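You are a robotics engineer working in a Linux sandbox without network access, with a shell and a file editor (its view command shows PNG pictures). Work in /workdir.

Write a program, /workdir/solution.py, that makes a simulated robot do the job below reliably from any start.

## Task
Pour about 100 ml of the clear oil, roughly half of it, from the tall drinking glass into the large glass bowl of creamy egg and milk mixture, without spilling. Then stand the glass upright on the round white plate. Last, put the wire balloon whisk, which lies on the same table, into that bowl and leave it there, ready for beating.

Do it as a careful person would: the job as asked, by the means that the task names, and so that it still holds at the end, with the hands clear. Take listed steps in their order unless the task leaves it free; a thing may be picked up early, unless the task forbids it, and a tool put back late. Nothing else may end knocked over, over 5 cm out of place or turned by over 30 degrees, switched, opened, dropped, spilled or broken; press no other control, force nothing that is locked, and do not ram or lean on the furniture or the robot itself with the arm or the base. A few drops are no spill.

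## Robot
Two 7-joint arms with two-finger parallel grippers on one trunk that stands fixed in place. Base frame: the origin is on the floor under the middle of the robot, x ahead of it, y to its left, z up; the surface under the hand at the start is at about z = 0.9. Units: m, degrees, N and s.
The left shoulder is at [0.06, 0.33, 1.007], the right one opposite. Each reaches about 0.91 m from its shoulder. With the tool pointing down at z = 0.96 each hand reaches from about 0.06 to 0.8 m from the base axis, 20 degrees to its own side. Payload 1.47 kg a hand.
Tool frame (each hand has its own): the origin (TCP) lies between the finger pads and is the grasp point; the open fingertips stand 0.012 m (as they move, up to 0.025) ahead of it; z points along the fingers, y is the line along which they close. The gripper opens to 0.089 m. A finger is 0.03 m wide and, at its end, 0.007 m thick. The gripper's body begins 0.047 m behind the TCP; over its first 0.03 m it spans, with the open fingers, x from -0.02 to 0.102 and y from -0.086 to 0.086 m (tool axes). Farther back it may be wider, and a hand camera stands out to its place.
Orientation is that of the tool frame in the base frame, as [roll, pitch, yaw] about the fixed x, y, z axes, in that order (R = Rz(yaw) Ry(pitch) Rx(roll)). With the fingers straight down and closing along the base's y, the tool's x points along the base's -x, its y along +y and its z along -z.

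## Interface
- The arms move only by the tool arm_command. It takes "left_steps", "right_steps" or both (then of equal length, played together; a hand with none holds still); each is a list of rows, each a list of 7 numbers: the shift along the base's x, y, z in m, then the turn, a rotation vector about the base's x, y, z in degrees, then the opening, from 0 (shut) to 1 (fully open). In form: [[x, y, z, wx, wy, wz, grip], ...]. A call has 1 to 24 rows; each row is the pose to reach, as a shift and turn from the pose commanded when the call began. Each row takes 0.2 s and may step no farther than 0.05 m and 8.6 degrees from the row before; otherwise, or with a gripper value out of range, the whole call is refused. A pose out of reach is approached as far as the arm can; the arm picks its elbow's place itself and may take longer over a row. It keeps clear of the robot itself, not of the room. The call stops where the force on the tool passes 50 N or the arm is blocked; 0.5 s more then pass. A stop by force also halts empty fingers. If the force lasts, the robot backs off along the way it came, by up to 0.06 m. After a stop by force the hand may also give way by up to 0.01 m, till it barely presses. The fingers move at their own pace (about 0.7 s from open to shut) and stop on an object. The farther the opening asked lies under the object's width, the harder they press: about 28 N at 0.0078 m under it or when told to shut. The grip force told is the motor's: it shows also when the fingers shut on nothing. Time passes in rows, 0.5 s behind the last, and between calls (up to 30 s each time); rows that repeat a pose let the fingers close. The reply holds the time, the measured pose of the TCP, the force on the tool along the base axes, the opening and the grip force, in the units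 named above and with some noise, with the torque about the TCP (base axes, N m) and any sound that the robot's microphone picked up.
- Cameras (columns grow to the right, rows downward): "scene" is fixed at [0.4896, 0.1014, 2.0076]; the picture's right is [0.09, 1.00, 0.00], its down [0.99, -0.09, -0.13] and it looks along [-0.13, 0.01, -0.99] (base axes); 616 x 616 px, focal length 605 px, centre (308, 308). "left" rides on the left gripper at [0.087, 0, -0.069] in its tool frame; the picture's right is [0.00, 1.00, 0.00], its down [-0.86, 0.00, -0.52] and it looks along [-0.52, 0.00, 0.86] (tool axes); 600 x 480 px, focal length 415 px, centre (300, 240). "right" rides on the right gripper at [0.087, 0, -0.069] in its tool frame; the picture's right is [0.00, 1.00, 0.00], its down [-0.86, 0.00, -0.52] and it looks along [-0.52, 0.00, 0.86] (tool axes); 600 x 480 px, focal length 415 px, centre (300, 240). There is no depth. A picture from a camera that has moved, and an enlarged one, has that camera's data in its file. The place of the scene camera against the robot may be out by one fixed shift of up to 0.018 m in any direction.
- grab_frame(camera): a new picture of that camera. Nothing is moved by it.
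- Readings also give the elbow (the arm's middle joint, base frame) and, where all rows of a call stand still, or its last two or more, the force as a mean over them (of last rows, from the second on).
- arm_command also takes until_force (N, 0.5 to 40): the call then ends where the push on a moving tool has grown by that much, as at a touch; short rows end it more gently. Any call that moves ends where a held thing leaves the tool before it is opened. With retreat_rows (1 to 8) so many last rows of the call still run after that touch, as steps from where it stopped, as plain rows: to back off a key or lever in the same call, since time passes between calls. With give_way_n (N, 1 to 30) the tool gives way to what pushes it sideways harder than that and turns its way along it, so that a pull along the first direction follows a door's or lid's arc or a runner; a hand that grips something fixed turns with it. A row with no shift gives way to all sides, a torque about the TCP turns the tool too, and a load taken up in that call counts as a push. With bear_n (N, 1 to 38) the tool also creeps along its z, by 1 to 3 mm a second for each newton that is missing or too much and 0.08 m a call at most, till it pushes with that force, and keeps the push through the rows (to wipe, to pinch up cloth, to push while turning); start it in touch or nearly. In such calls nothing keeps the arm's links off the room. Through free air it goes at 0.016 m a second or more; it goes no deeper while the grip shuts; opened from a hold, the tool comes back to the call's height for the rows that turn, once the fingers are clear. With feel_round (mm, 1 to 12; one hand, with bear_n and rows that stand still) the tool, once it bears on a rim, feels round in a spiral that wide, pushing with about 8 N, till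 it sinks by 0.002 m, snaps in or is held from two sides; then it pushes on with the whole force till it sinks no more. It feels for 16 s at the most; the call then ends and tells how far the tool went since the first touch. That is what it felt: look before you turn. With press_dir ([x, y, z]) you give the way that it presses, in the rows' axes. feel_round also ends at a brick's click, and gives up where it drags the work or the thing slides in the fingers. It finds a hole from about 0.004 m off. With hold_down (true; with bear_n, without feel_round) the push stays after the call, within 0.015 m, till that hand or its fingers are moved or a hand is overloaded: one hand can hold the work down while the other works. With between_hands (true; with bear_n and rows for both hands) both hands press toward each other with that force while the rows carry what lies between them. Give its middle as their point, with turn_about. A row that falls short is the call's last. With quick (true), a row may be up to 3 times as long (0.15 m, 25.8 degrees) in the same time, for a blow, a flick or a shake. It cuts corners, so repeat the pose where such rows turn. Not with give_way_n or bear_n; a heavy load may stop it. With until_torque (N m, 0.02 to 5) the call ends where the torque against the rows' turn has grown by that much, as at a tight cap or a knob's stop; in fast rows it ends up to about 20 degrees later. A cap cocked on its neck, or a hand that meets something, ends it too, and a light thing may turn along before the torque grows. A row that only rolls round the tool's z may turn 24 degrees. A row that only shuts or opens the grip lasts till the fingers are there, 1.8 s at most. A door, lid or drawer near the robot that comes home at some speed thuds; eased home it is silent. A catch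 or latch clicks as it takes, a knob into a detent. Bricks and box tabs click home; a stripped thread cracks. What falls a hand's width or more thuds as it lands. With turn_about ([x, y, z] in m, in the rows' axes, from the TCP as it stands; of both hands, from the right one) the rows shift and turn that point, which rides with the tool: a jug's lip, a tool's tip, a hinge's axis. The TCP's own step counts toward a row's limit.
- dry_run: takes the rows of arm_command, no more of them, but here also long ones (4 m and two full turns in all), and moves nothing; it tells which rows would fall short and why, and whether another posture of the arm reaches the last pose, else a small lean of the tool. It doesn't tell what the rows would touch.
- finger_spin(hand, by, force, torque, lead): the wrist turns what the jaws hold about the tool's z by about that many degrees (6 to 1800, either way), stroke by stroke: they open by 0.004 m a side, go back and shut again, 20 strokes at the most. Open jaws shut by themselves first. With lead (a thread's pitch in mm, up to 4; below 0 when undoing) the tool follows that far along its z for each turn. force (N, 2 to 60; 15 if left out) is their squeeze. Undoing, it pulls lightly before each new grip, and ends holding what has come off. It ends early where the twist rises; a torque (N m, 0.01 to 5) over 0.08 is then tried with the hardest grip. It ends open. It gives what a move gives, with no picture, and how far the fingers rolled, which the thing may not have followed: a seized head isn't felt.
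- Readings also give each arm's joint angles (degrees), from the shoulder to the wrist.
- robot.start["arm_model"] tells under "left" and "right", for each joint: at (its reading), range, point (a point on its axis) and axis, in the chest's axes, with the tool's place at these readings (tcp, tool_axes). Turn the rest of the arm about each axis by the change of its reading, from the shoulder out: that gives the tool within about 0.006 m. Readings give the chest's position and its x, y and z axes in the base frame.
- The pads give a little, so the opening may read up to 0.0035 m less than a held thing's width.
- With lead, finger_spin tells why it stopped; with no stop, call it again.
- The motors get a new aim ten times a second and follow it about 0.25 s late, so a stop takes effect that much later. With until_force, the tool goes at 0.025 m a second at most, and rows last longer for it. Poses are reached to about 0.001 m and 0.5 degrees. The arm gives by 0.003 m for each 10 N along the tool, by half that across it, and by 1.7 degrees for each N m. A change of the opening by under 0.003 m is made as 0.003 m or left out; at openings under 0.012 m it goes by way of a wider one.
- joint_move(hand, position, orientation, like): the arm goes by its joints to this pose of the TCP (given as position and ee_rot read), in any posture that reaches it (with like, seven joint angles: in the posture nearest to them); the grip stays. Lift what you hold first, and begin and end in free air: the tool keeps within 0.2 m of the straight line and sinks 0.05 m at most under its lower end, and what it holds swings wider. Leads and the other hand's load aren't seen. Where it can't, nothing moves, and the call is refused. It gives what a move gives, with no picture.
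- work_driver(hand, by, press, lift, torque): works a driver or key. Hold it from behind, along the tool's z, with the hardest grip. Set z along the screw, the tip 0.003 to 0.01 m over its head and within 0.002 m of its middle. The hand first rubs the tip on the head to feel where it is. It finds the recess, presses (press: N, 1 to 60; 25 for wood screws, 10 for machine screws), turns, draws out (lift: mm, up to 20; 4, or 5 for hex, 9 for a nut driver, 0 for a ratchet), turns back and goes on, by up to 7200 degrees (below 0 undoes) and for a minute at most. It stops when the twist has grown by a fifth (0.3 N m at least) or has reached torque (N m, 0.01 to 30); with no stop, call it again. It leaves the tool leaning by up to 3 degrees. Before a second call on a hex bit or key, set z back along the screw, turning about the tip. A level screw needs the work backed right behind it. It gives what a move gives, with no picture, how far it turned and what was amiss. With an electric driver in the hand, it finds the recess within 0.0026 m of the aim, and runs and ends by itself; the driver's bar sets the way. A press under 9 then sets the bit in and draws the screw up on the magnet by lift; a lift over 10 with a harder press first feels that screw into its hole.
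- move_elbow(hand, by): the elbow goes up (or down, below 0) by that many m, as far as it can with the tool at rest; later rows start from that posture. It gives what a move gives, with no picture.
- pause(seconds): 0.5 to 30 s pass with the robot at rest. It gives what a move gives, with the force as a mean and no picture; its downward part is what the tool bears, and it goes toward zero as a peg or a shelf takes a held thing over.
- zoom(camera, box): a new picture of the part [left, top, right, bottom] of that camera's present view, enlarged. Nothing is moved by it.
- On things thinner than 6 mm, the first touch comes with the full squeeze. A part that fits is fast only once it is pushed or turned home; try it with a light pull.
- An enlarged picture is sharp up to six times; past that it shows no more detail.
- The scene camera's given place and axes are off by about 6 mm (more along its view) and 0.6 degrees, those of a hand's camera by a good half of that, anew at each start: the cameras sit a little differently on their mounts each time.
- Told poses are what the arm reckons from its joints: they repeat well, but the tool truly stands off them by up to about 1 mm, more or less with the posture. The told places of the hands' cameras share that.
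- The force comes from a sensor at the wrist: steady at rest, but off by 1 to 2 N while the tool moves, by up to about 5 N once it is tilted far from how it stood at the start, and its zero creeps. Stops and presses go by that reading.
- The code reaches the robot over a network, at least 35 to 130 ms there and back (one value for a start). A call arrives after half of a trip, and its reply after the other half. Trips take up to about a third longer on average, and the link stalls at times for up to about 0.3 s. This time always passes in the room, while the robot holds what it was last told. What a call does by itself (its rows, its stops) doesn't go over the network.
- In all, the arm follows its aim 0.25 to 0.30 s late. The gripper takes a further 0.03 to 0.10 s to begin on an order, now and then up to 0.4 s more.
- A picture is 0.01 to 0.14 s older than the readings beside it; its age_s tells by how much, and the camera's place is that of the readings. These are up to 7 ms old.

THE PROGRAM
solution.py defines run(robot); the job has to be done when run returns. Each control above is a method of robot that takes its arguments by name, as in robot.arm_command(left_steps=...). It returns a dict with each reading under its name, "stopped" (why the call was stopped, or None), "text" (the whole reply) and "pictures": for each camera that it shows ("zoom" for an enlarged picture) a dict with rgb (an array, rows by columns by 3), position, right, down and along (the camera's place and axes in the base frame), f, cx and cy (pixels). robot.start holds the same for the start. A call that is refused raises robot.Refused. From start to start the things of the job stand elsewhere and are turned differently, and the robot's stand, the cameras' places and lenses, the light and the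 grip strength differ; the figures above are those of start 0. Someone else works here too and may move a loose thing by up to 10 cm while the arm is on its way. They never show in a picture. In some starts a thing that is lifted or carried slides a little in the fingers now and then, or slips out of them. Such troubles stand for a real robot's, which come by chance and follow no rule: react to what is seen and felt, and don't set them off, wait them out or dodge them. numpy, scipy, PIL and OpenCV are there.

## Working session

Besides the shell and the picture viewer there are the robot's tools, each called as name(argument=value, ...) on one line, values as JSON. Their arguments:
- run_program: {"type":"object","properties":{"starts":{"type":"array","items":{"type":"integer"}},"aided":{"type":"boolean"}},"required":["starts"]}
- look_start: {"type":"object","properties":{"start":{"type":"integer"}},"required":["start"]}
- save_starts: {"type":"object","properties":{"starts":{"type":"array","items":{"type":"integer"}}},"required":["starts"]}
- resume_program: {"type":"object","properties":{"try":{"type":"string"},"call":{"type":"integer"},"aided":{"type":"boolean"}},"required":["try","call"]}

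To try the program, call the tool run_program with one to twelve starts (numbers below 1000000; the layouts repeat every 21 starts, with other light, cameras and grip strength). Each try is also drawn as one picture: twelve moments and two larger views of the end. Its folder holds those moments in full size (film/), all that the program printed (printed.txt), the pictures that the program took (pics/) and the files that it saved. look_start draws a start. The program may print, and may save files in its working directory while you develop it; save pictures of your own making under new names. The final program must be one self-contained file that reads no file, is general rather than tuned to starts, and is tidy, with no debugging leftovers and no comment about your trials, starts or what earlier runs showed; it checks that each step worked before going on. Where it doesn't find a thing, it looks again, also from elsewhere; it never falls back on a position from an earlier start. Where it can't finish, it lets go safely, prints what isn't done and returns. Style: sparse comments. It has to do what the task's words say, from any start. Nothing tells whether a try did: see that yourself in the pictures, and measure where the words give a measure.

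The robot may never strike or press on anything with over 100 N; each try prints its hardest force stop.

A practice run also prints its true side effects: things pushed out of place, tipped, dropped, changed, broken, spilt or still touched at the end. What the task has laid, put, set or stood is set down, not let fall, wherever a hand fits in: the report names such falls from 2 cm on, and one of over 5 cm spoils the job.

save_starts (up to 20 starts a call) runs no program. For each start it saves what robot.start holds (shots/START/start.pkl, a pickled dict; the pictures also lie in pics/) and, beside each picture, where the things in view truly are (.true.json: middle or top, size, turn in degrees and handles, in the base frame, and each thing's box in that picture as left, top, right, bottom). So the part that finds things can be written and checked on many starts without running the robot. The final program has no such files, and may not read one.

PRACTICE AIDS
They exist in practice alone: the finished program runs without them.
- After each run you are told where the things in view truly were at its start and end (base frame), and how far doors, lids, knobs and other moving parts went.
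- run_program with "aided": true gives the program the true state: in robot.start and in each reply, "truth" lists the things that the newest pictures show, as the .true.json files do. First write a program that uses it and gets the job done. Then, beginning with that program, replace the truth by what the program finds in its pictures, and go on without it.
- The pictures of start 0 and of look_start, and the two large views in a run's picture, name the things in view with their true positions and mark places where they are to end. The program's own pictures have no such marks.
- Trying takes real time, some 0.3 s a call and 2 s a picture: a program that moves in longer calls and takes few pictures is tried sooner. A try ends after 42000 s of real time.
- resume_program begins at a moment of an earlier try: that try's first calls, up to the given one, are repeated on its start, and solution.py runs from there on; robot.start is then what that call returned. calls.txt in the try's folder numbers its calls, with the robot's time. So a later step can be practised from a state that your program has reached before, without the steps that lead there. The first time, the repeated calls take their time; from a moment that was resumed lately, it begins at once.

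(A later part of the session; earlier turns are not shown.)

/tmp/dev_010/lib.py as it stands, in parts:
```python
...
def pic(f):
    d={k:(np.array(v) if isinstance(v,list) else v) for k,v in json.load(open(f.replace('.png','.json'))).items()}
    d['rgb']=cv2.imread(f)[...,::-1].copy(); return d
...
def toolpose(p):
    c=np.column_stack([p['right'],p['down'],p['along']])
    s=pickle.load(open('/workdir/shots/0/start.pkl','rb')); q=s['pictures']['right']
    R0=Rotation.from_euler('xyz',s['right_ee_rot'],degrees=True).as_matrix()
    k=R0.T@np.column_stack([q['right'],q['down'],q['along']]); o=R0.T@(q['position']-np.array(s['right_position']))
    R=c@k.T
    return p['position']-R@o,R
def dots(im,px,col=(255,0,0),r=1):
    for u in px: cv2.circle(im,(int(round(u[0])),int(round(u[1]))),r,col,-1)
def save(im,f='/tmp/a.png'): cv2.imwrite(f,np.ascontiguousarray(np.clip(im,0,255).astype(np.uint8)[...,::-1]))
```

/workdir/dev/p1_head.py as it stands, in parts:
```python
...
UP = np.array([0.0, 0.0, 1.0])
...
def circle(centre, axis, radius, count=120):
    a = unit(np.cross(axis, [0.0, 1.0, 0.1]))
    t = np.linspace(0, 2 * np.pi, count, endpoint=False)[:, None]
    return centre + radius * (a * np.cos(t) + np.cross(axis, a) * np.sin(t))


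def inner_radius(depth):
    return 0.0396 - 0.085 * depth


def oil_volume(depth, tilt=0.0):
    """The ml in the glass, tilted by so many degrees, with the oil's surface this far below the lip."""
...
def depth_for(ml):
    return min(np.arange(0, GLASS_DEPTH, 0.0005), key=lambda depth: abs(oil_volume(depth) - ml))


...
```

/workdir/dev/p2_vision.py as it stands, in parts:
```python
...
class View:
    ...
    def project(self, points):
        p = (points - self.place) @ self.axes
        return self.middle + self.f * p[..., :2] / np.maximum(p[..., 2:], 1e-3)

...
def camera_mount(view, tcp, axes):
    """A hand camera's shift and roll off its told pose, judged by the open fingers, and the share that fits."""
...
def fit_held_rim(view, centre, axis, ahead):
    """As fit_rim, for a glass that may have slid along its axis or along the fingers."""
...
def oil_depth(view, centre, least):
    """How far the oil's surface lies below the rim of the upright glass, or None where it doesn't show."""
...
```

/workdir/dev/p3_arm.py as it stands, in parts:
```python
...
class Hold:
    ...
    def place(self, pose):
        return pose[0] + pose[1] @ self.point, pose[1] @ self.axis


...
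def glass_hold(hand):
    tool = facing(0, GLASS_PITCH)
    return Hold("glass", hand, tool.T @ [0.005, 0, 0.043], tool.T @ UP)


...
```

run_program(starts=[101,212,323,434])

```text
start 101: the program ran to its end; ended at 197 s after 134 calls; force stops 0; side effects: none; picture: runs/018_start101/film.png
truly, at the start (base frame, m): drinking glass middle [0.6, -0.07, 0.954], turned -90.0 degrees; large glass mixing bowl middle [0.65, 0.15, 0.952], turned -90.0 degrees; side plate middle [0.48, -0.21, 0.91], turned -90.0 degrees; balloon whisk middle [0.501, 0.43, 0.922], turned 0.0 degrees
truly, at the end (base frame, m): drinking glass middle [0.485, -0.212, 0.96], turned -139.0 degrees; large glass mixing bowl middle [0.65, 0.15, 0.952], turned -90.0 degrees; side plate middle [0.48, -0.21, 0.91], turned -90.0 degrees; balloon whisk middle [0.615, 0.16, 0.991], turned -18.0 degrees
truly, parts that move: kitchen scale tare button slides from 0 (shut) to 2 (open) mm: -0 at the start, -0 to -0 on the way, -0 at the end
Poured about 98 ml of 212 ml.
Trouble: stopped in row 5 (left hand): the held thing left the tool; the commanded pose is now the measured one.
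Done.

start 212: the program ran to its end; ended at 172 s after 117 calls; force stops 0; side effects: none; picture: runs/018_start212/film.png
truly, at the start (base frame, m): drinking glass middle [0.6, -0.07, 0.954], turned -90.0 degrees; large glass mixing bowl middle [0.65, 0.15, 0.952], turned -90.0 degrees; side plate middle [0.48, -0.21, 0.91], turned -90.0 degrees; balloon whisk middle [0.501, 0.43, 0.922], turned 0.0 degrees
truly, at the end (base frame, m): drinking glass middle [0.477, -0.207, 0.96], turned -136.0 degrees; large glass mixing bowl middle [0.65, 0.15, 0.952], turned -90.0 degrees; side plate middle [0.48, -0.21, 0.91], turned -90.0 degrees; balloon whisk middle [0.613, 0.156, 0.991], turned -16.0 degrees
Poured about 103 ml of 212 ml.
Done.

start 323: the program ran to its end; ended at 207 s after 135 calls; force stops 0; side effects: none; picture: runs/018_start323/film.png
truly, at the start (base frame, m): drinking glass middle [0.55, -0.02, 0.954], turned -90.0 degrees; large glass mixing bowl middle [0.6, 0.2, 0.952], turned -90.0 degrees; side plate middle [0.43, -0.16, 0.91], turned -90.0 degrees; balloon whisk middle [0.451, 0.48, 0.922], turned 0.0 degrees; pastry brush middle [0.69, -0.515, 0.906], turned -4.0 degrees; wooden spoon middle [0.68, -0.59, 0.908], turned 1.0 degrees; rubber spatula middle [0.68, -0.44, 0.906], turned 3.0 degrees
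truly, at the end (base frame, m): drinking glass middle [0.431, -0.161, 0.96], turned -124.0 degrees; large glass mixing bowl middle [0.6, 0.2, 0.952], turned -90.0 degrees; side plate middle [0.43, -0.16, 0.91], turned -90.0 degrees; balloon whisk middle [0.565, 0.213, 0.991], turned -18.0 degrees
Poured about 109 ml of 212 ml.
Trouble: stopped in row 6 (left hand): the held thing left the tool; the commanded pose is now the measured one.
Done.

start 434: the program ran to its end; ended at 169 s after 117 calls; force stops 0; side effects: none; picture: runs/018_start434/film.png
truly, at the start (base frame, m): drinking glass middle [0.6, -0.17, 0.954], turned -90.0 degrees; large glass mixing bowl middle [0.65, 0.05, 0.952], turned -90.0 degrees; side plate middle [0.48, -0.31, 0.91], turned -90.0 degrees; balloon whisk middle [0.501, 0.33, 0.922], turned 0.0 degrees
truly, at the end (base frame, m): drinking glass middle [0.479, -0.31, 0.96], turned -154.0 degrees; large glass mixing bowl middle [0.65, 0.05, 0.952], turned -90.0 degrees; side plate middle [0.48, -0.31, 0.91], turned -90.0 degrees; balloon whisk middle [0.617, 0.068, 0.991], turned -30.0 degrees
truly, parts that move: kitchen scale tare button slides from 0 (shut) to 2 (open) mm: -0 at the start, -0 to -0 on the way, -0 at the end
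Poured about 100 ml of 210 ml.
Done.
```

View /workdir/runs/018_start101/film.png

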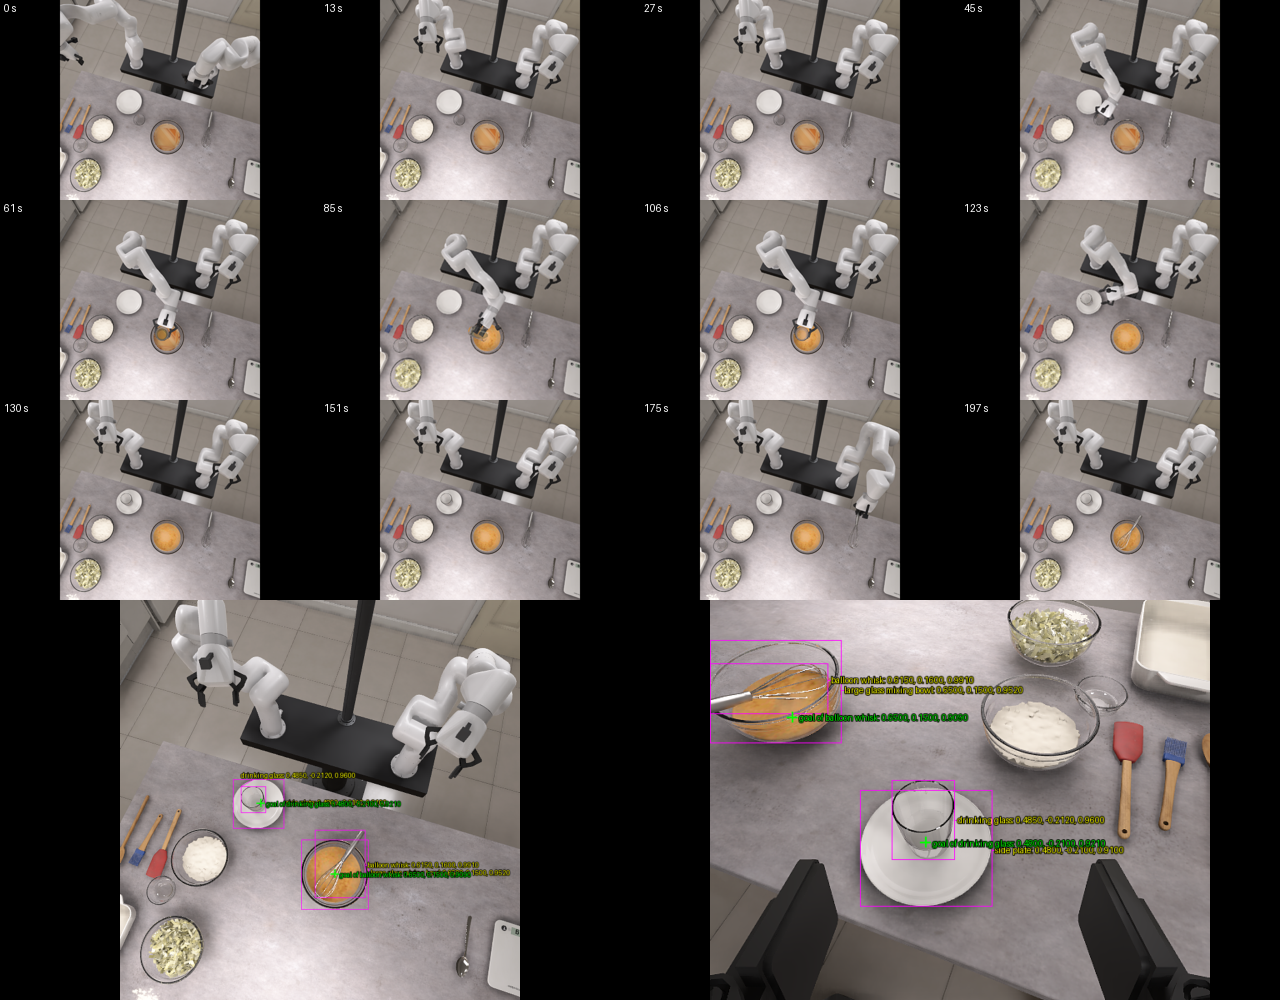

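View /workdir/runs/018_start323/film.png

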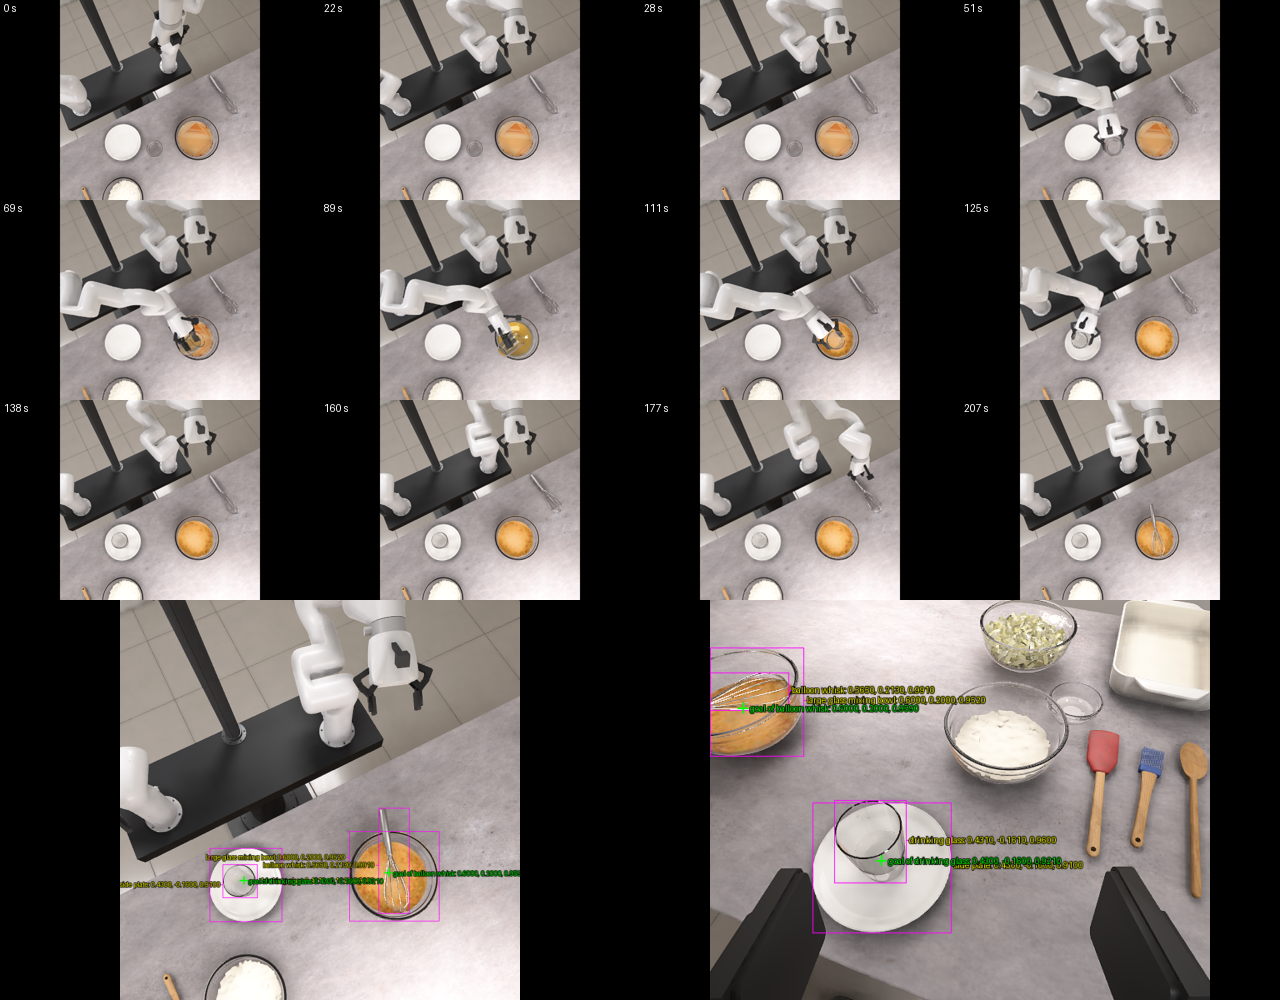

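```bash
cd /workdir/runs; ls 018_start101 018_start101/pics | head -120; tail -50 018_start101/calls.txt | cut -c1-200
```

```text
018_start101:
calls.txt
film
film.png
pics
printed.txt
solution.py

018_start101/pics:
000_left.json
000_left.png
000_right.json
000_right.png
000_scene.json
000_scene.png
006_scene.json
006_scene.png
007_left.json
007_left.png
008_right.json
008_right.png
009_scene.json
009_scene.png
010_scene.json
010_scene.png
011_scene.json
011_scene.png
012_scene.json
012_scene.png
015_right.json
015_right.png
017_right.json
017_right.png
018_scene.json
018_scene.png
019_left.json
019_left.png
020_right.json
020_right.png
022_right.json
022_right.png
024_right.json
024_right.png
026_right.json
026_right.png
030_right.json
030_right.png
035_right.json
035_right.png
038_right.json
038_right.png
042_right.json
042_right.png
043_scene.json
043_scene.png
044_right.json
044_right.png
046_scene.json
046_scene.png
047_left.json
047_left.png
048_right.json
048_right.png
049_right.json
049_right.png
051_scene.json
051_scene.png
052_left.json
052_left.png
053_right.json
053_right.png
054_right.json
054_right.png
059_right.json
059_right.png
071_right.json
071_right.png
075_right.json
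075_right.png
078_right.json
078_right.png
079_scene.json
079_scene.png
080_right.json
080_right.png
082_scene.json
082_scene.png
083_left.json
083_left.png
084_right.json
084_right.png
085_right.json
085_right.png
087_scene.json
087_scene.png
088_left.json
088_left.png
089_right.json
089_right.png
090_right.json
090_right.png
093_right.json
093_right.png
099_scene.json
099_scene.png
100_scene.json
100_scene.png
101_scene.json
101_scene.png
102_scene.json
102_scene.png
104_left.json
104_left.png
107_left.json
107_left.png
109_left.json
109_left.png
111_left.json
111_left.png
118_scene.json
85 126.1 s arm_command
86 129.3 s arm_command
87 129.3 s grab_frame
88 129.4 s grab_frame
89 129.5 s grab_frame
90 129.6 s grab_frame
91 133.5 s joint_move
92 133.5 s grab_frame
93 137.1 s arm_command
94 137.1 s grab_frame
95 139.1 s arm_command
96 139.1 s grab_frame
97 141.5 s arm_command
98 141.5 s grab_frame
99 143.8 s arm_command
100 145.2 s arm_command
101 147.2 s arm_command
102 149.2 s arm_command
103 151.4 s arm_command
104 151.4 s grab_frame
105 151.6 s grab_frame
106 158.7 s grab_frame
107 162.5 s joint_move
108 162.6 s grab_frame
109 166.0 s arm_command
110 166.0 s grab_frame
111 168.0 s arm_command
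112 168.1 s grab_frame
113 170.5 s arm_command
114 170.5 s grab_frame
115 172.7 s arm_command
116 175.1 s arm_command
117 175.1 s grab_frame
118 175.3 s grab_frame
119 179.3 s arm_command
120 179.3 s grab_frame
121 179.4 s grab_frame
122 179.5 s grab_frame
123 179.7 s grab_frame
124 182.0 s arm_command
125 182.0 s grab_frame
126 183.9 s arm_command
127 186.8 s arm_command
128 186.8 s grab_frame
129 188.9 s arm_command
130 190.9 s arm_command
131 190.9 s grab_frame
132 192.2 s arm_command
133 195.2 s arm_command
134 196.9 s arm_command
```

```bash
cat /tmp/t7.py; cat /workdir/dev/lib.py; ls /workdir/runs/018_start323/pics/*right.png | xargs -n1 basename | tr '\n' ' '; cat /workdir/runs/018_start323/pics/035_right.json 2>/dev/null | head -30; sed -n 25,85p /workdir/runs/018_start323/calls.txt | tr '\n' ';'
```

```text
exec(open('/workdir/dev/lib.py').read())
m=np.array([-0.0003,-0.001,-0.0042,-0.1706]); hp,ha=np.array([0.042,0.0003,-0.0063]),np.array([0.9658,-0.0043,-0.2592])
ims=[]
for n in ('035','083','104'):
    p=pic(f'/workdir/runs/012_start20/pics/{n}_right.png'); v=View(p,m); tcp,R=toolpose(p)
    c,a,s=fit_rim(v,*((tcp+R@hp,R@ha) if n!='104' else (np.array([0.4287,-0.1566,1.0143]),UP)),3.0)
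    d=oil_depth(v,c,0.012); im=p['rgb'].copy()
    dots(im,v.project(circle(c-d*UP,UP,inner_radius(d),16)),(255,0,0),2)
    cv2.putText(im,f'{n} depth {d:.4f} {oil_volume(d):.0f} ml',(5,20),0,0.6,(0,0,255),2); ims.append(im)
save(np.hstack(ims))
note=print
exec(open('/workdir/dev/p1_head.py').read()+open('/workdir/dev/p2_vision.py').read()+open('/workdir/dev/p3_arm.py').read())
import pickle,json,time,glob
np.set_printoptions(precision=4,suppress=True,linewidth=170)
N={'glass':'drinking glass','bowl':'large glass mixing bowl','plate':'side plate','whisk':'balloon whisk'}
def pic(f):
    d={k:(np.array(v) if isinstance(v,list) else v) for k,v in json.load(open(f.replace('.png','.json'))).items()}
    d['rgb']=cv2.imread(f)[...,::-1].copy(); return d
def start(i):
    s=pickle.load(open(f'/workdir/shots/{i}/start.pkl','rb'))
    return s,{t['name']:t for t in json.load(open(f'/workdir/shots/{i}/pics/000_scene.true.json'))['things']}
def mount(s,h):
    R=Rotation.from_euler('xyz',s[h+'_ee_rot'],degrees=True).as_matrix()
    return camera_mount(View(s['pictures'][h]),np.array(s[h+'_position']),R)
def toolpose(p):
    c=np.column_stack([p['right'],p['down'],p['along']])
    s=pickle.load(open('/workdir/shots/0/start.pkl','rb')); q=s['pictures']['right']
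    R0=Rotation.from_euler('xyz',s['right_ee_rot'],degrees=True).as_matrix()
    k=R0.T@np.column_stack([q['right'],q['down'],q['along']]); o=R0.T@(q['position']-np.array(s['right_position']))
    R=c@k.T
    return p['position']-R@o,R
def dots(im,px,col=(255,0,0),r=1):
    for u in px: cv2.circle(im,(int(round(u[0])),int(round(u[1]))),r,col,-1)
def save(im,f='/tmp/a.png'): cv2.imwrite(f,np.ascontiguousarray(np.clip(im,0,255).astype(np.uint8)[...,::-1]))
000_right.png 008_right.png 015_right.png 017_right.png 020_right.png 022_right.png 024_right.png 027_right.png 030_right.png 035_right.png 039_right.png 042_right.png 044_right.png 048_right.png 049_right.png 054_right.png 055_right.png 060_right.png 072_right.png 076_right.png 079_right.png 081_right.png 085_right.png 086_right.png 090_right.png 091_right.png 094_right.png 140_right.png {"position": [0.5025, -0.0067, 1.2404], "right": [-0.2573, -0.9663, 0.0024], "down": [-0.6932, 0.1828, -0.6972], "along": [0.6732, -0.1811, -0.7169], "f": 414.8, "cx": 300.0, "cy": 240.0, "age_s": 0.051}25 48.6 s arm_command;26 48.7 s grab_frame;27 50.9 s arm_command;28 52.3 s arm_command;29 53.9 s pause;30 54.0 s grab_frame;31 55.4 s arm_command;32 57.0 s pause;33 57.1 s grab_frame;34 58.7 s arm_command;35 60.3 s pause;36 60.4 s grab_frame;37 60.8 s grab_frame;38 61.0 s grab_frame;39 64.0 s arm_command;40 64.1 s grab_frame;41 64.2 s grab_frame;42 64.4 s grab_frame;43 64.7 s grab_frame;44 69.4 s arm_command;45 69.5 s grab_frame;46 69.7 s grab_frame;47 69.8 s grab_frame;48 70.1 s grab_frame;49 72.2 s arm_command;50 77.6 s arm_command;51 79.7 s arm_command;52 79.8 s grab_frame;53 82.0 s arm_command;54 88.6 s pause;55 92.2 s arm_command;56 94.8 s pause;57 100.1 s arm_command;58 101.1 s arm_command;59 102.5 s arm_command;60 104.1 s pause;61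 104.2 s grab_frame;62 105.8 s arm_command;63 107.4 s pause;64 107.5 s grab_frame;65 109.0 s arm_command;66 110.6 s pause;67 110.7 s grab_frame;68 111.2 s grab_frame;69 111.4 s grab_frame;70 116.0 s arm_command;71 116.1 s grab_frame;72 116.2 s grab_frame;73 116.3 s grab_frame;74 116.7 s grab_frame;75 119.0 s arm_command;76 119.1 s grab_frame;77 119.2 s grab_frame;78 119.3 s grab_frame;79 119.6 s grab_frame;80 121.4 s arm_command;81 123.5 s arm_command;82 123.6 s grab_frame;83 125.5 s arm_command;84 127.9 s arm_command;85 130.1 s arm_command;
```

```bash
cat > /workdir/dev/amount.py <<'EOF'
import sys
exec(open('/workdir/dev/lib.py').read())
note=lambda *a:None
rows=[]
for d in sys.argv[1:]:
    fs=sorted(glob.glob(d+'/pics/*_right.png'))
    m=max((camera_mount(View(pic(f)),*toolpose(pic(f))) for f in fs[1:4]),key=lambda r:r[1])[0]
    h=glass_hold('right'); got=[]
    for f in fs[4:]:
        p=pic(f); tcp,R=toolpose(p)
        c,a=h.place((tcp,R))
        if a[2]<0.99 or not 1.13<c[2]<1.22 or tcp[1]<-0.32: continue
        v=View(p,m); c,a,s=fit_held_rim(v,c,a,R[:,2])
        if s<0.62: continue
        dep=oil_depth(v,c,0.012)
        if dep: got.append((f[-13:-10],dep,p,v,c))
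    print(d,[(g[0],round(oil_volume(g[1]))) for g in got])
    vs=np.array([oil_volume(g[1]) for g in got]); ims=[]
    for grp in (vs>160,vs<=160):
        idx=np.where(grp)[0]
        if not len(idx): continue
        k=idx[np.argmin(abs(vs[idx]-np.median(vs[idx])))]
        n,dep,p,v,c=got[k]; im=p['rgb'].copy()
        dots(im,v.project(circle(c-dep*UP,UP,inner_radius(dep),14)),(255,0,0),2)
        im=cv2.resize(im[0:440,80:520],(330,330),interpolation=cv2.INTER_AREA)
        cv2.putText(im,f'{d[-6:]} {n} {oil_volume(dep):.0f} ml',(5,20),0,0.6,(0,0,255),2); ims.append(im)
    rows+=ims
while len(rows)%4: rows.append(rows[0]*0)
save(np.vstack([np.hstack(rows[i:i+4]) for i in range(0,len(rows),4)]))
EOF
cd /workdir/runs; time python3 ../dev/amount.py 018_start*
```

```text
018_start101 [('035', 214), ('038', 214), ('042', 212), ('044', 212), ('048', 212), ('049', 214), ('071', 111), ('075', 114), ('078', 118), ('080', 118), ('084', 105), ('085', 105)]
018_start212 [('034', 212), ('038', 212), ('041', 212), ('043', 212), ('047', 206), ('048', 208), ('071', 107), ('075', 109), ('078', 113), ('080', 113), ('084', 105), ('085', 107)]
018_start323 [('035', 212), ('039', 212), ('042', 214), ('044', 212), ('048', 200), ('049', 198), ('072', 104), ('076', 105), ('079', 104), ('081', 104), ('085', 90), ('086', 90)]
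018_start434 [('034', 210), ('037', 210), ('041', 212), ('043', 212), ('047', 200), ('048', 206), ('071', 105), ('075', 111), ('078', 111), ('080', 111), ('084', 104), ('085', 104)]
real	0m17.544s
user	0m17.047s
sys	0m0.416s
```

View /tmp/a.png

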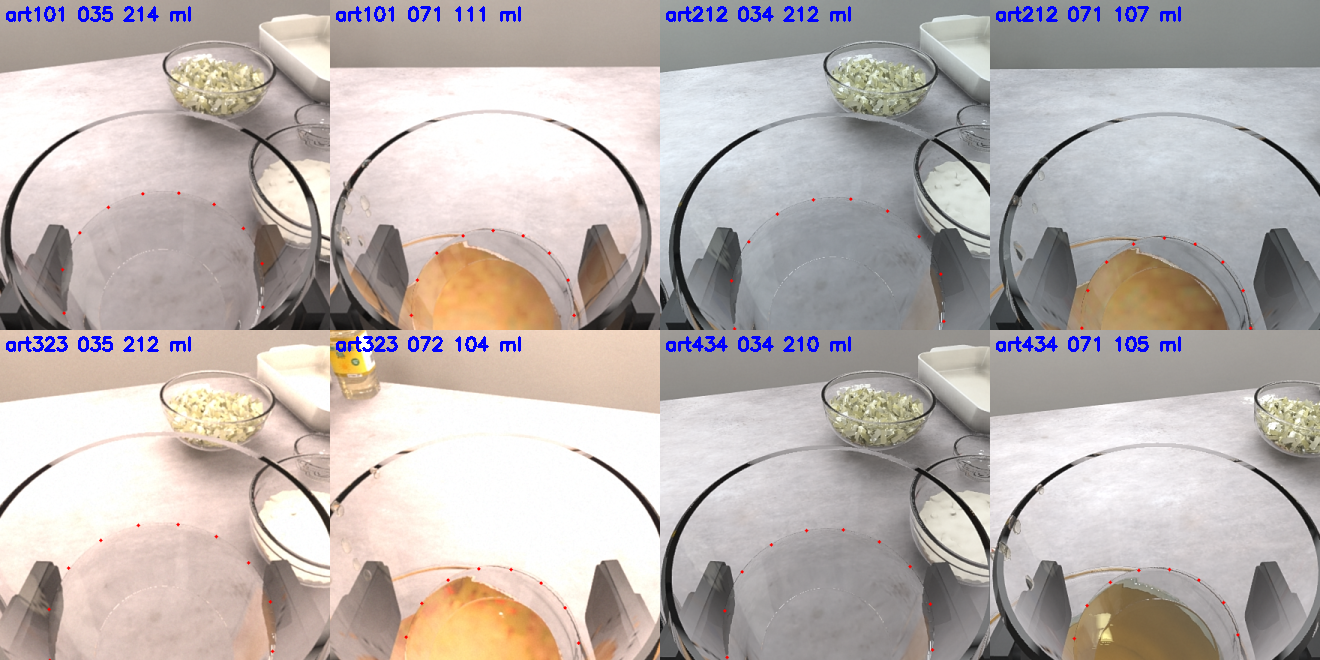

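```bash
cd /workdir/runs; for d in 01[1-3]_start*; do echo -n "$d "; grep -h -E "WEIGHT|FULL|TILT" $d/printed.txt | sed -E 's/^ *\[[0-9.]+\] //' | sed -E 's/([0-9]+\.[0-9]{3})[0-9]+/\1/g' | tr '\n' ' '; echo; done | cut -c1-200
```

```text
011_start1 WEIGHT before -3.932 0.015 WEIGHT after -3.017 0.012 TILT 64.199 FULL 214.491 POURED 105.525 
011_start10 WEIGHT before -3.547 0.053 WEIGHT after -2.698 0.052 TILT 64.599 FULL 212.447 POURED 103.481 
011_start11 WEIGHT before -4.402 0.015 WEIGHT after -3.502 0.035 TILT 64.599 FULL 212.447 POURED 101.686 
011_start12 WEIGHT before -4.122 0.034 WEIGHT after -3.238 0.034 TILT 64.999 FULL 209.384 POURED 102.209 
011_start8 WEIGHT before -3.332 0.017 WEIGHT after -2.407 0.025 TILT 64.799 FULL 210.408 POURED 103.234 
011_start9 WEIGHT before -2.96 0.037 WEIGHT after -2.008 0.047 TILT 64.599 FULL 212.447 POURED 105.273 
012_start13 WEIGHT before -3.743 0.027 WEIGHT after -2.853 0.031 TILT 64.599 FULL 212.447 POURED 103.481 
012_start14 WEIGHT before -4.45 0.014 WEIGHT after -3.677 0.013 TILT 64.599 FULL 212.447 POURED 103.481 
012_start15 WEIGHT before -4.81 0.014 WEIGHT after -3.958 0.027 TILT 64.599 FULL 212.447 POURED 105.273 
012_start16 WEIGHT before -3.872 0.059 WEIGHT after -3.087 0.012 TILT 64.599 FULL 212.447 POURED 103.481 
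012_start17 WEIGHT before -4.96 0.029 WEIGHT after -3.992 0.031 TILT 64.799 FULL 210.408 POURED 96.041 
012_start18 WEIGHT before -4.913 0.019 WEIGHT after -4.16 0.028 TILT 64.199 FULL 214.491 POURED 101.929 
012_start19 WEIGHT before -1.237 0.03 WEIGHT after -0.472 0.031 TILT 64.599 FULL 212.447 POURED 103.481 
012_start20 WEIGHT before -3.083 0.068 WEIGHT after -2.493 0.074 TILT 64.199 FULL 214.491 POURED 101.929 
013_start21 WEIGHT before -4.275 0.074 WEIGHT after -3.347 0.037 TILT 64.799 FULL 210.408 POURED 101.442 
013_start22 WEIGHT before -3.713 0.041 WEIGHT after -2.862 0.024 TILT 64.599 FULL 212.447 POURED 99.885 
013_start23 WEIGHT before -3.675 0.069 WEIGHT after -2.807 0.057 TILT 64.599 FULL 212.447 POURED 101.686 
013_start24 WEIGHT before -3.187 0.057 WEIGHT after -2.278 0.047 TILT 64.599 FULL 212.447 POURED 105.273 
013_start25 WEIGHT before -1.015 0.034 WEIGHT after -0.06 0.022 TILT 64.599 FULL 212.447 POURED 99.885 
013_start26 WEIGHT before -3.912 0.037 WEIGHT after -3.067 0.033 TILT 64.599 FULL 212.447 POURED 101.686 
013_start27 WEIGHT before -4.805 0.017 WEIGHT after -4.123 0.021 TILT 64.599 FULL 212.447 POURED 99.885 
013_start28 WEIGHT before -3.168 0.029 WEIGHT before -3.192 0.022 WEIGHT after -2.353 0.043 TILT 64.599 FULL 212.447 POURED 103.481 
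013_start29 WEIGHT before -3.098 0.025 WEIGHT after -2.118 0.041 TILT 64.799 FULL 210.408 POURED 101.442 
013_start30 WEIGHT before -4.083 0.04 WEIGHT after -3.062 0.037 TILT 64.599 FULL 212.447 POURED 105.273 
013_start31 WEIGHT before -3.608 0.044 WEIGHT after -2.718 0.032 TILT 64.799 FULL 210.408 POURED 103.234 
013_start32 WEIGHT before -3.235 0.097 WEIGHT after -2.685 0.053 TILT 64.199 FULL 214.491 POURED 101.929 
```

run_program(starts=[1545,2656,3767,4878,5989,6100,7211,8322])

```text
start 1545: the program ran to its end; ended at 168 s after 117 calls; force stops 0; side effects: none; picture: runs/019_start1545/film.png
truly, at the start (base frame, m): drinking glass middle [0.55, -0.22, 0.954], turned -90.0 degrees; large glass mixing bowl middle [0.6, 0.0, 0.952], turned -90.0 degrees; side plate middle [0.43, -0.36, 0.91], turned -90.0 degrees; balloon whisk middle [0.451, 0.28, 0.922], turned 0.0 degrees
truly, at the end (base frame, m): drinking glass middle [0.43, -0.36, 0.96], turned -90.0 degrees; large glass mixing bowl middle [0.6, 0.0, 0.952], turned -90.0 degrees; side plate middle [0.43, -0.36, 0.91], turned -90.0 degrees; balloon whisk middle [0.566, 0.015, 0.991], turned -32.0 degrees
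Poured about 103 ml of 208 ml.
Done.

start 2656: the program ran to its end; ended at 181 s after 118 calls; force stops 0; side effects: none; picture: runs/019_start2656/film.png
truly, at the start (base frame, m): drinking glass middle [0.5, -0.07, 0.954], turned -90.0 degrees; large glass mixing bowl middle [0.55, 0.15, 0.952], turned -90.0 degrees; side plate middle [0.38, -0.21, 0.91], turned -90.0 degrees; balloon whisk middle [0.401, 0.43, 0.922], turned 0.0 degrees; glass flour bowl middle [0.64, -0.315, 0.945], turned -70.0 degrees
truly, at the end (base frame, m): drinking glass middle [0.376, -0.208, 0.96], turned -166.0 degrees; large glass mixing bowl middle [0.55, 0.15, 0.952], turned -90.0 degrees; side plate middle [0.38, -0.21, 0.91], turned -90.0 degrees; balloon whisk middle [0.514, 0.156, 0.991], turned -15.0 degrees
Poured about 111 ml of 212 ml.
Done.

start 3767: the program ran to its end; ended at 173 s after 118 calls; force stops 0; side effects: none; picture: runs/019_start3767/film.png
truly, at the start (base frame, m): drinking glass middle [0.55, -0.02, 0.954], turned -90.0 degrees; large glass mixing bowl middle [0.6, 0.2, 0.952], turned -90.0 degrees; side plate middle [0.43, -0.16, 0.91], turned -90.0 degrees; balloon whisk middle [0.451, 0.48, 0.922], turned 0.0 degrees
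truly, at the end (base frame, m): drinking glass middle [0.43, -0.157, 0.96], turned -124.0 degrees; large glass mixing bowl middle [0.6, 0.2, 0.952], turned -90.0 degrees; side plate middle [0.43, -0.16, 0.91], turned -90.0 degrees; balloon whisk middle [0.568, 0.22, 0.991], turned -30.0 degrees
Poured about 105 ml of 212 ml.
Done.

start 4878: the program ran to its end; ended at 236 s after 150 calls; force stops 0; side effects: none; picture: runs/019_start4878/film.png
truly, at the start (base frame, m): drinking glass middle [0.5, -0.02, 0.954], turned -90.0 degrees; large glass mixing bowl middle [0.55, 0.2, 0.952], turned -90.0 degrees; side plate middle [0.38, -0.16, 0.91], turned -90.0 degrees; balloon whisk middle [0.401, 0.48, 0.922], turned 0.0 degrees
truly, at the end (base frame, m): drinking glass middle [0.383, -0.156, 0.96], turned -154.0 degrees; large glass mixing bowl middle [0.55, 0.2, 0.952], turned -90.0 degrees; side plate middle [0.38, -0.16, 0.91], turned -90.0 degrees; balloon whisk middle [0.514, 0.209, 0.991], turned -17.0 degrees
Poured about 103 ml of 212 ml.
Trouble: stopped in row 5 (left hand): the held thing left the tool; the commanded pose is now the measured one.
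Trouble: stopped in row 6 (left hand): the held thing left the tool; the commanded pose is now the measured one.
Done.

start 5989: the program ran to its end; ended at 178 s after 117 calls; force stops 0; side effects: none; picture: runs/019_start5989/film.png
truly, at the start (base frame, m): drinking glass middle [0.7, -0.07, 0.954], turned -90.0 degrees; large glass mixing bowl middle [0.75, 0.15, 0.952], turned -90.0 degrees; side plate middle [0.58, -0.21, 0.91], turned -90.0 degrees; balloon whisk middle [0.601, 0.43, 0.922], turned 0.0 degrees
truly, at the end (base frame, m): drinking glass middle [0.577, -0.209, 0.96], turned -139.0 degrees; large glass mixing bowl middle [0.75, 0.15, 0.952], turned -90.0 degrees; side plate middle [0.58, -0.21, 0.91], turned -90.0 degrees; balloon whisk middle [0.714, 0.158, 0.991], turned -17.0 degrees
Poured about 107 ml of 210 ml.
Done.

start 6100: the program ran to its end; ended at 172 s after 118 calls; force stops 0; side effects: none; picture: runs/019_start6100/film.png
truly, at the start (base frame, m): drinking glass middle [0.5, -0.07, 0.954], turned -90.0 degrees; large glass mixing bowl middle [0.55, 0.15, 0.952], turned -90.0 degrees; side plate middle [0.38, -0.21, 0.91], turned -90.0 degrees; balloon whisk middle [0.401, 0.43, 0.922], turned 0.0 degrees; glass flour bowl middle [0.64, -0.315, 0.945], turned -70.0 degrees
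truly, at the end (base frame, m): drinking glass middle [0.38, -0.204, 0.96], turned -151.0 degrees; large glass mixing bowl middle [0.55, 0.15, 0.952], turned -90.0 degrees; side plate middle [0.38, -0.21, 0.91], turned -90.0 degrees; balloon whisk middle [0.514, 0.158, 0.991], turned -17.0 degrees
Poured about 102 ml of 214 ml.
Done.

start 7211: the program ran to its end; ended at 170 s after 117 calls; force stops 0; side effects: none; picture: runs/019_start7211/film.png
truly, at the start (base frame, m): drinking glass middle [0.55, -0.02, 0.954], turned -90.0 degrees; large glass mixing bowl middle [0.6, 0.2, 0.952], turned -90.0 degrees; side plate middle [0.43, -0.16, 0.91], turned -90.0 degrees; balloon whisk middle [0.451, 0.48, 0.922], turned 0.0 degrees
truly, at the end (base frame, m): drinking glass middle [0.431, -0.156, 0.96], turned -136.0 degrees; large glass mixing bowl middle [0.6, 0.2, 0.952], turned -90.0 degrees; side plate middle [0.43, -0.16, 0.91], turned -90.0 degrees; balloon whisk middle [0.564, 0.209, 0.991], turned -17.0 degrees
Poured about 103 ml of 212 ml.
Done.

start 8322: the program ran to its end; ended at 176 s after 118 calls; force stops 0; side effects: none; picture: runs/019_start8322/film.png
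truly, at the start (base frame, m): drinking glass middle [0.5, -0.02, 0.954], turned -90.0 degrees; large glass mixing bowl middle [0.55, 0.2, 0.952], turned -90.0 degrees; side plate middle [0.38, -0.16, 0.91], turned -90.0 degrees; balloon whisk middle [0.401, 0.48, 0.922], turned 0.0 degrees
truly, at the end (base frame, m): drinking glass middle [0.379, -0.157, 0.96], turned -159.0 degrees; large glass mixing bowl middle [0.55, 0.2, 0.952], turned -90.0 degrees; side plate middle [0.38, -0.16, 0.91], turned -90.0 degrees; balloon whisk middle [0.515, 0.209, 0.991], turned -17.0 degrees
Poured about 105 ml of 210 ml.
Done.
```

```bash
cd /workdir/runs; cmp ../solution.py 019_start8322/solution.py && echo same; python3 ../dev/amount.py 019_start*; cp /tmp/a.png /tmp/levels.png
python3 - <<'EOF'
import cv2,glob,numpy as np
ims=[]
for d in ['018_start212','018_start434']+sorted(glob.glob('019_start*')):
    im=cv2.imread(d+'/film.png')[600:1000]
    im=np.hstack([im[:,100:540],im[:,700:1220]])
    im=cv2.resize(im,None,fx=0.72,fy=0.72,interpolation=cv2.INTER_AREA)
    cv2.putText(im,d[9:],(5,20),0,0.7,(0,0,255),2); ims.append(im)
cv2.imwrite('/tmp/ends.png',np.vstack([np.hstack(ims[i:i+2]) for i in range(0,10,2)]))
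EOF
```

```text
same
019_start1545 [('034', 208), ('038', 208), ('041', 208), ('043', 208), ('047', 202), ('048', 202), ('071', 105), ('075', 109), ('078', 146), ('080', 146)]
019_start2656 [('034', 214), ('038', 219), ('041', 212), ('043', 217), ('047', 208), ('048', 208), ('071', 102), ('075', 100), ('078', 104), ('080', 104), ('084', 105), ('085', 105)]
019_start3767 [('034', 210), ('037', 212), ('041', 212), ('043', 212), ('047', 210), ('048', 206), ('071', 104), ('075', 105), ('078', 111), ('080', 111), ('084', 104), ('085', 104)]
019_start4878 [('034', 212), ('037', 212), ('041', 212), ('043', 212), ('047', 206), ('048', 208), ('071', 107), ('075', 111), ('078', 113), ('080', 113), ('084', 107), ('085', 105)]
019_start5989 [('034', 206), ('038', 212), ('042', 210), ('044', 210), ('048', 196), ('049', 198), ('072', 105), ('076', 105), ('079', 109), ('081', 107), ('085', 105), ('086', 104)]
019_start6100 [('034', 214), ('037', 212), ('041', 214), ('043', 214), ('047', 208), ('048', 208), ('070', 111), ('074', 113), ('077', 118), ('079', 118), ('083', 111), ('084', 111)]
019_start7211 [('034', 212), ('038', 212), ('041', 212), ('043', 212), ('047', 206), ('048', 208), ('071', 107), ('075', 109), ('078', 113), ('080', 113), ('084', 105), ('085', 105)]
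019_start8322 [('034', 210), ('038', 210), ('041', 210), ('043', 210), ('047', 210), ('048', 204), ('071', 102), ('075', 105), ('078', 107), ('080', 107), ('084', 100), ('085', 102)]
```

View /tmp/levels.png

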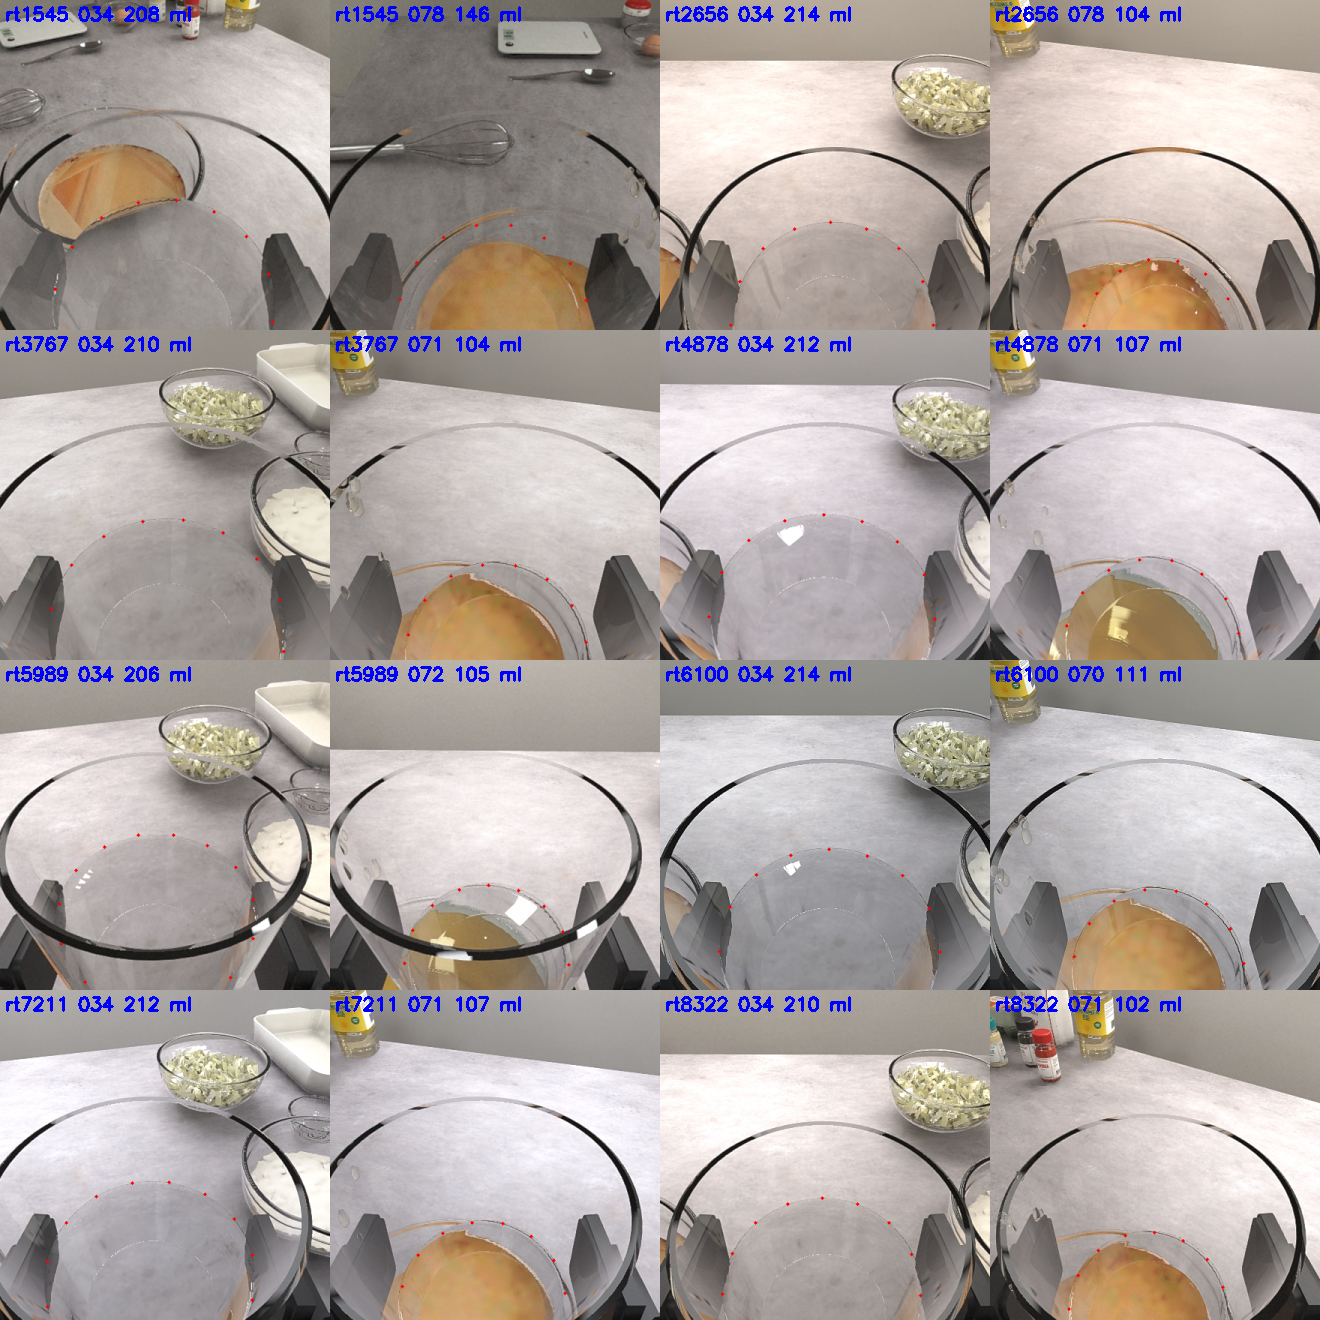

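View /tmp/ends.png

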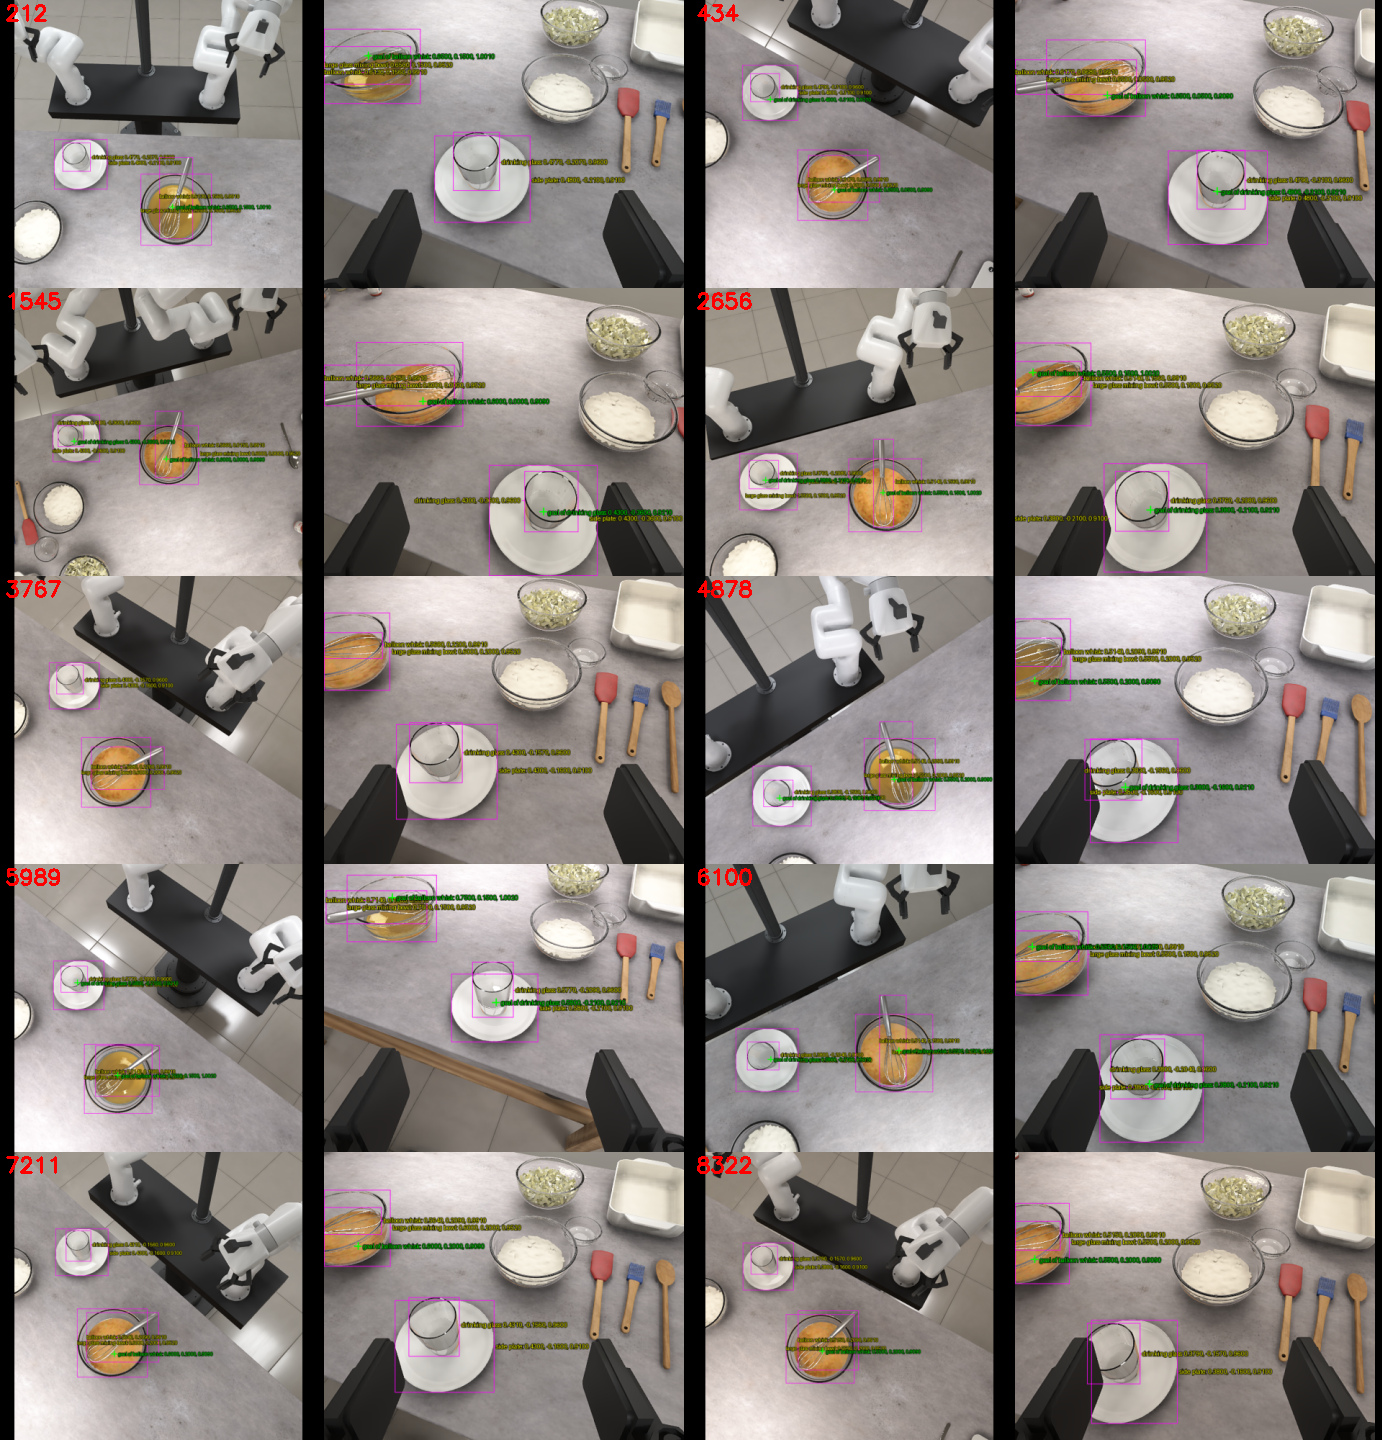

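```bash
cat > /tmp/t9.py <<'EOF'
exec(open('/workdir/dev/lib.py').read())
note=lambda *a:None
d='/workdir/runs/019_start1545'
fs=sorted(glob.glob(d+'/pics/*_right.png'))
m=max((camera_mount(View(pic(f)),*toolpose(pic(f))) for f in fs[1:4]),key=lambda r:r[1])[0]
h=glass_hold('right'); ims=[]
for n in ('071','075','078'):
    p=pic(f'{d}/pics/{n}_right.png'); tcp,R=toolpose(p); v=View(p,m)
    c,a,s=fit_held_rim(v,*h.place((tcp,R)),R[:,2]); dep=depth_for(105); im=p['rgb'].copy()
    dots(im,v.project(circle(c-dep*UP,UP,inner_radius(dep),20)),(255,0,0),1)
    im=cv2.resize(im[220:440,150:450],None,fx=1.6,fy=1.6,interpolation=cv2.INTER_CUBIC)
    cv2.putText(im,f'{n}: ring for 105 ml',(5,20),0,0.6,(0,0,255),2); ims.append(im)
save(np.hstack(ims))
EOF
python3 /tmp/t9.py
```

```text
(no output)
```

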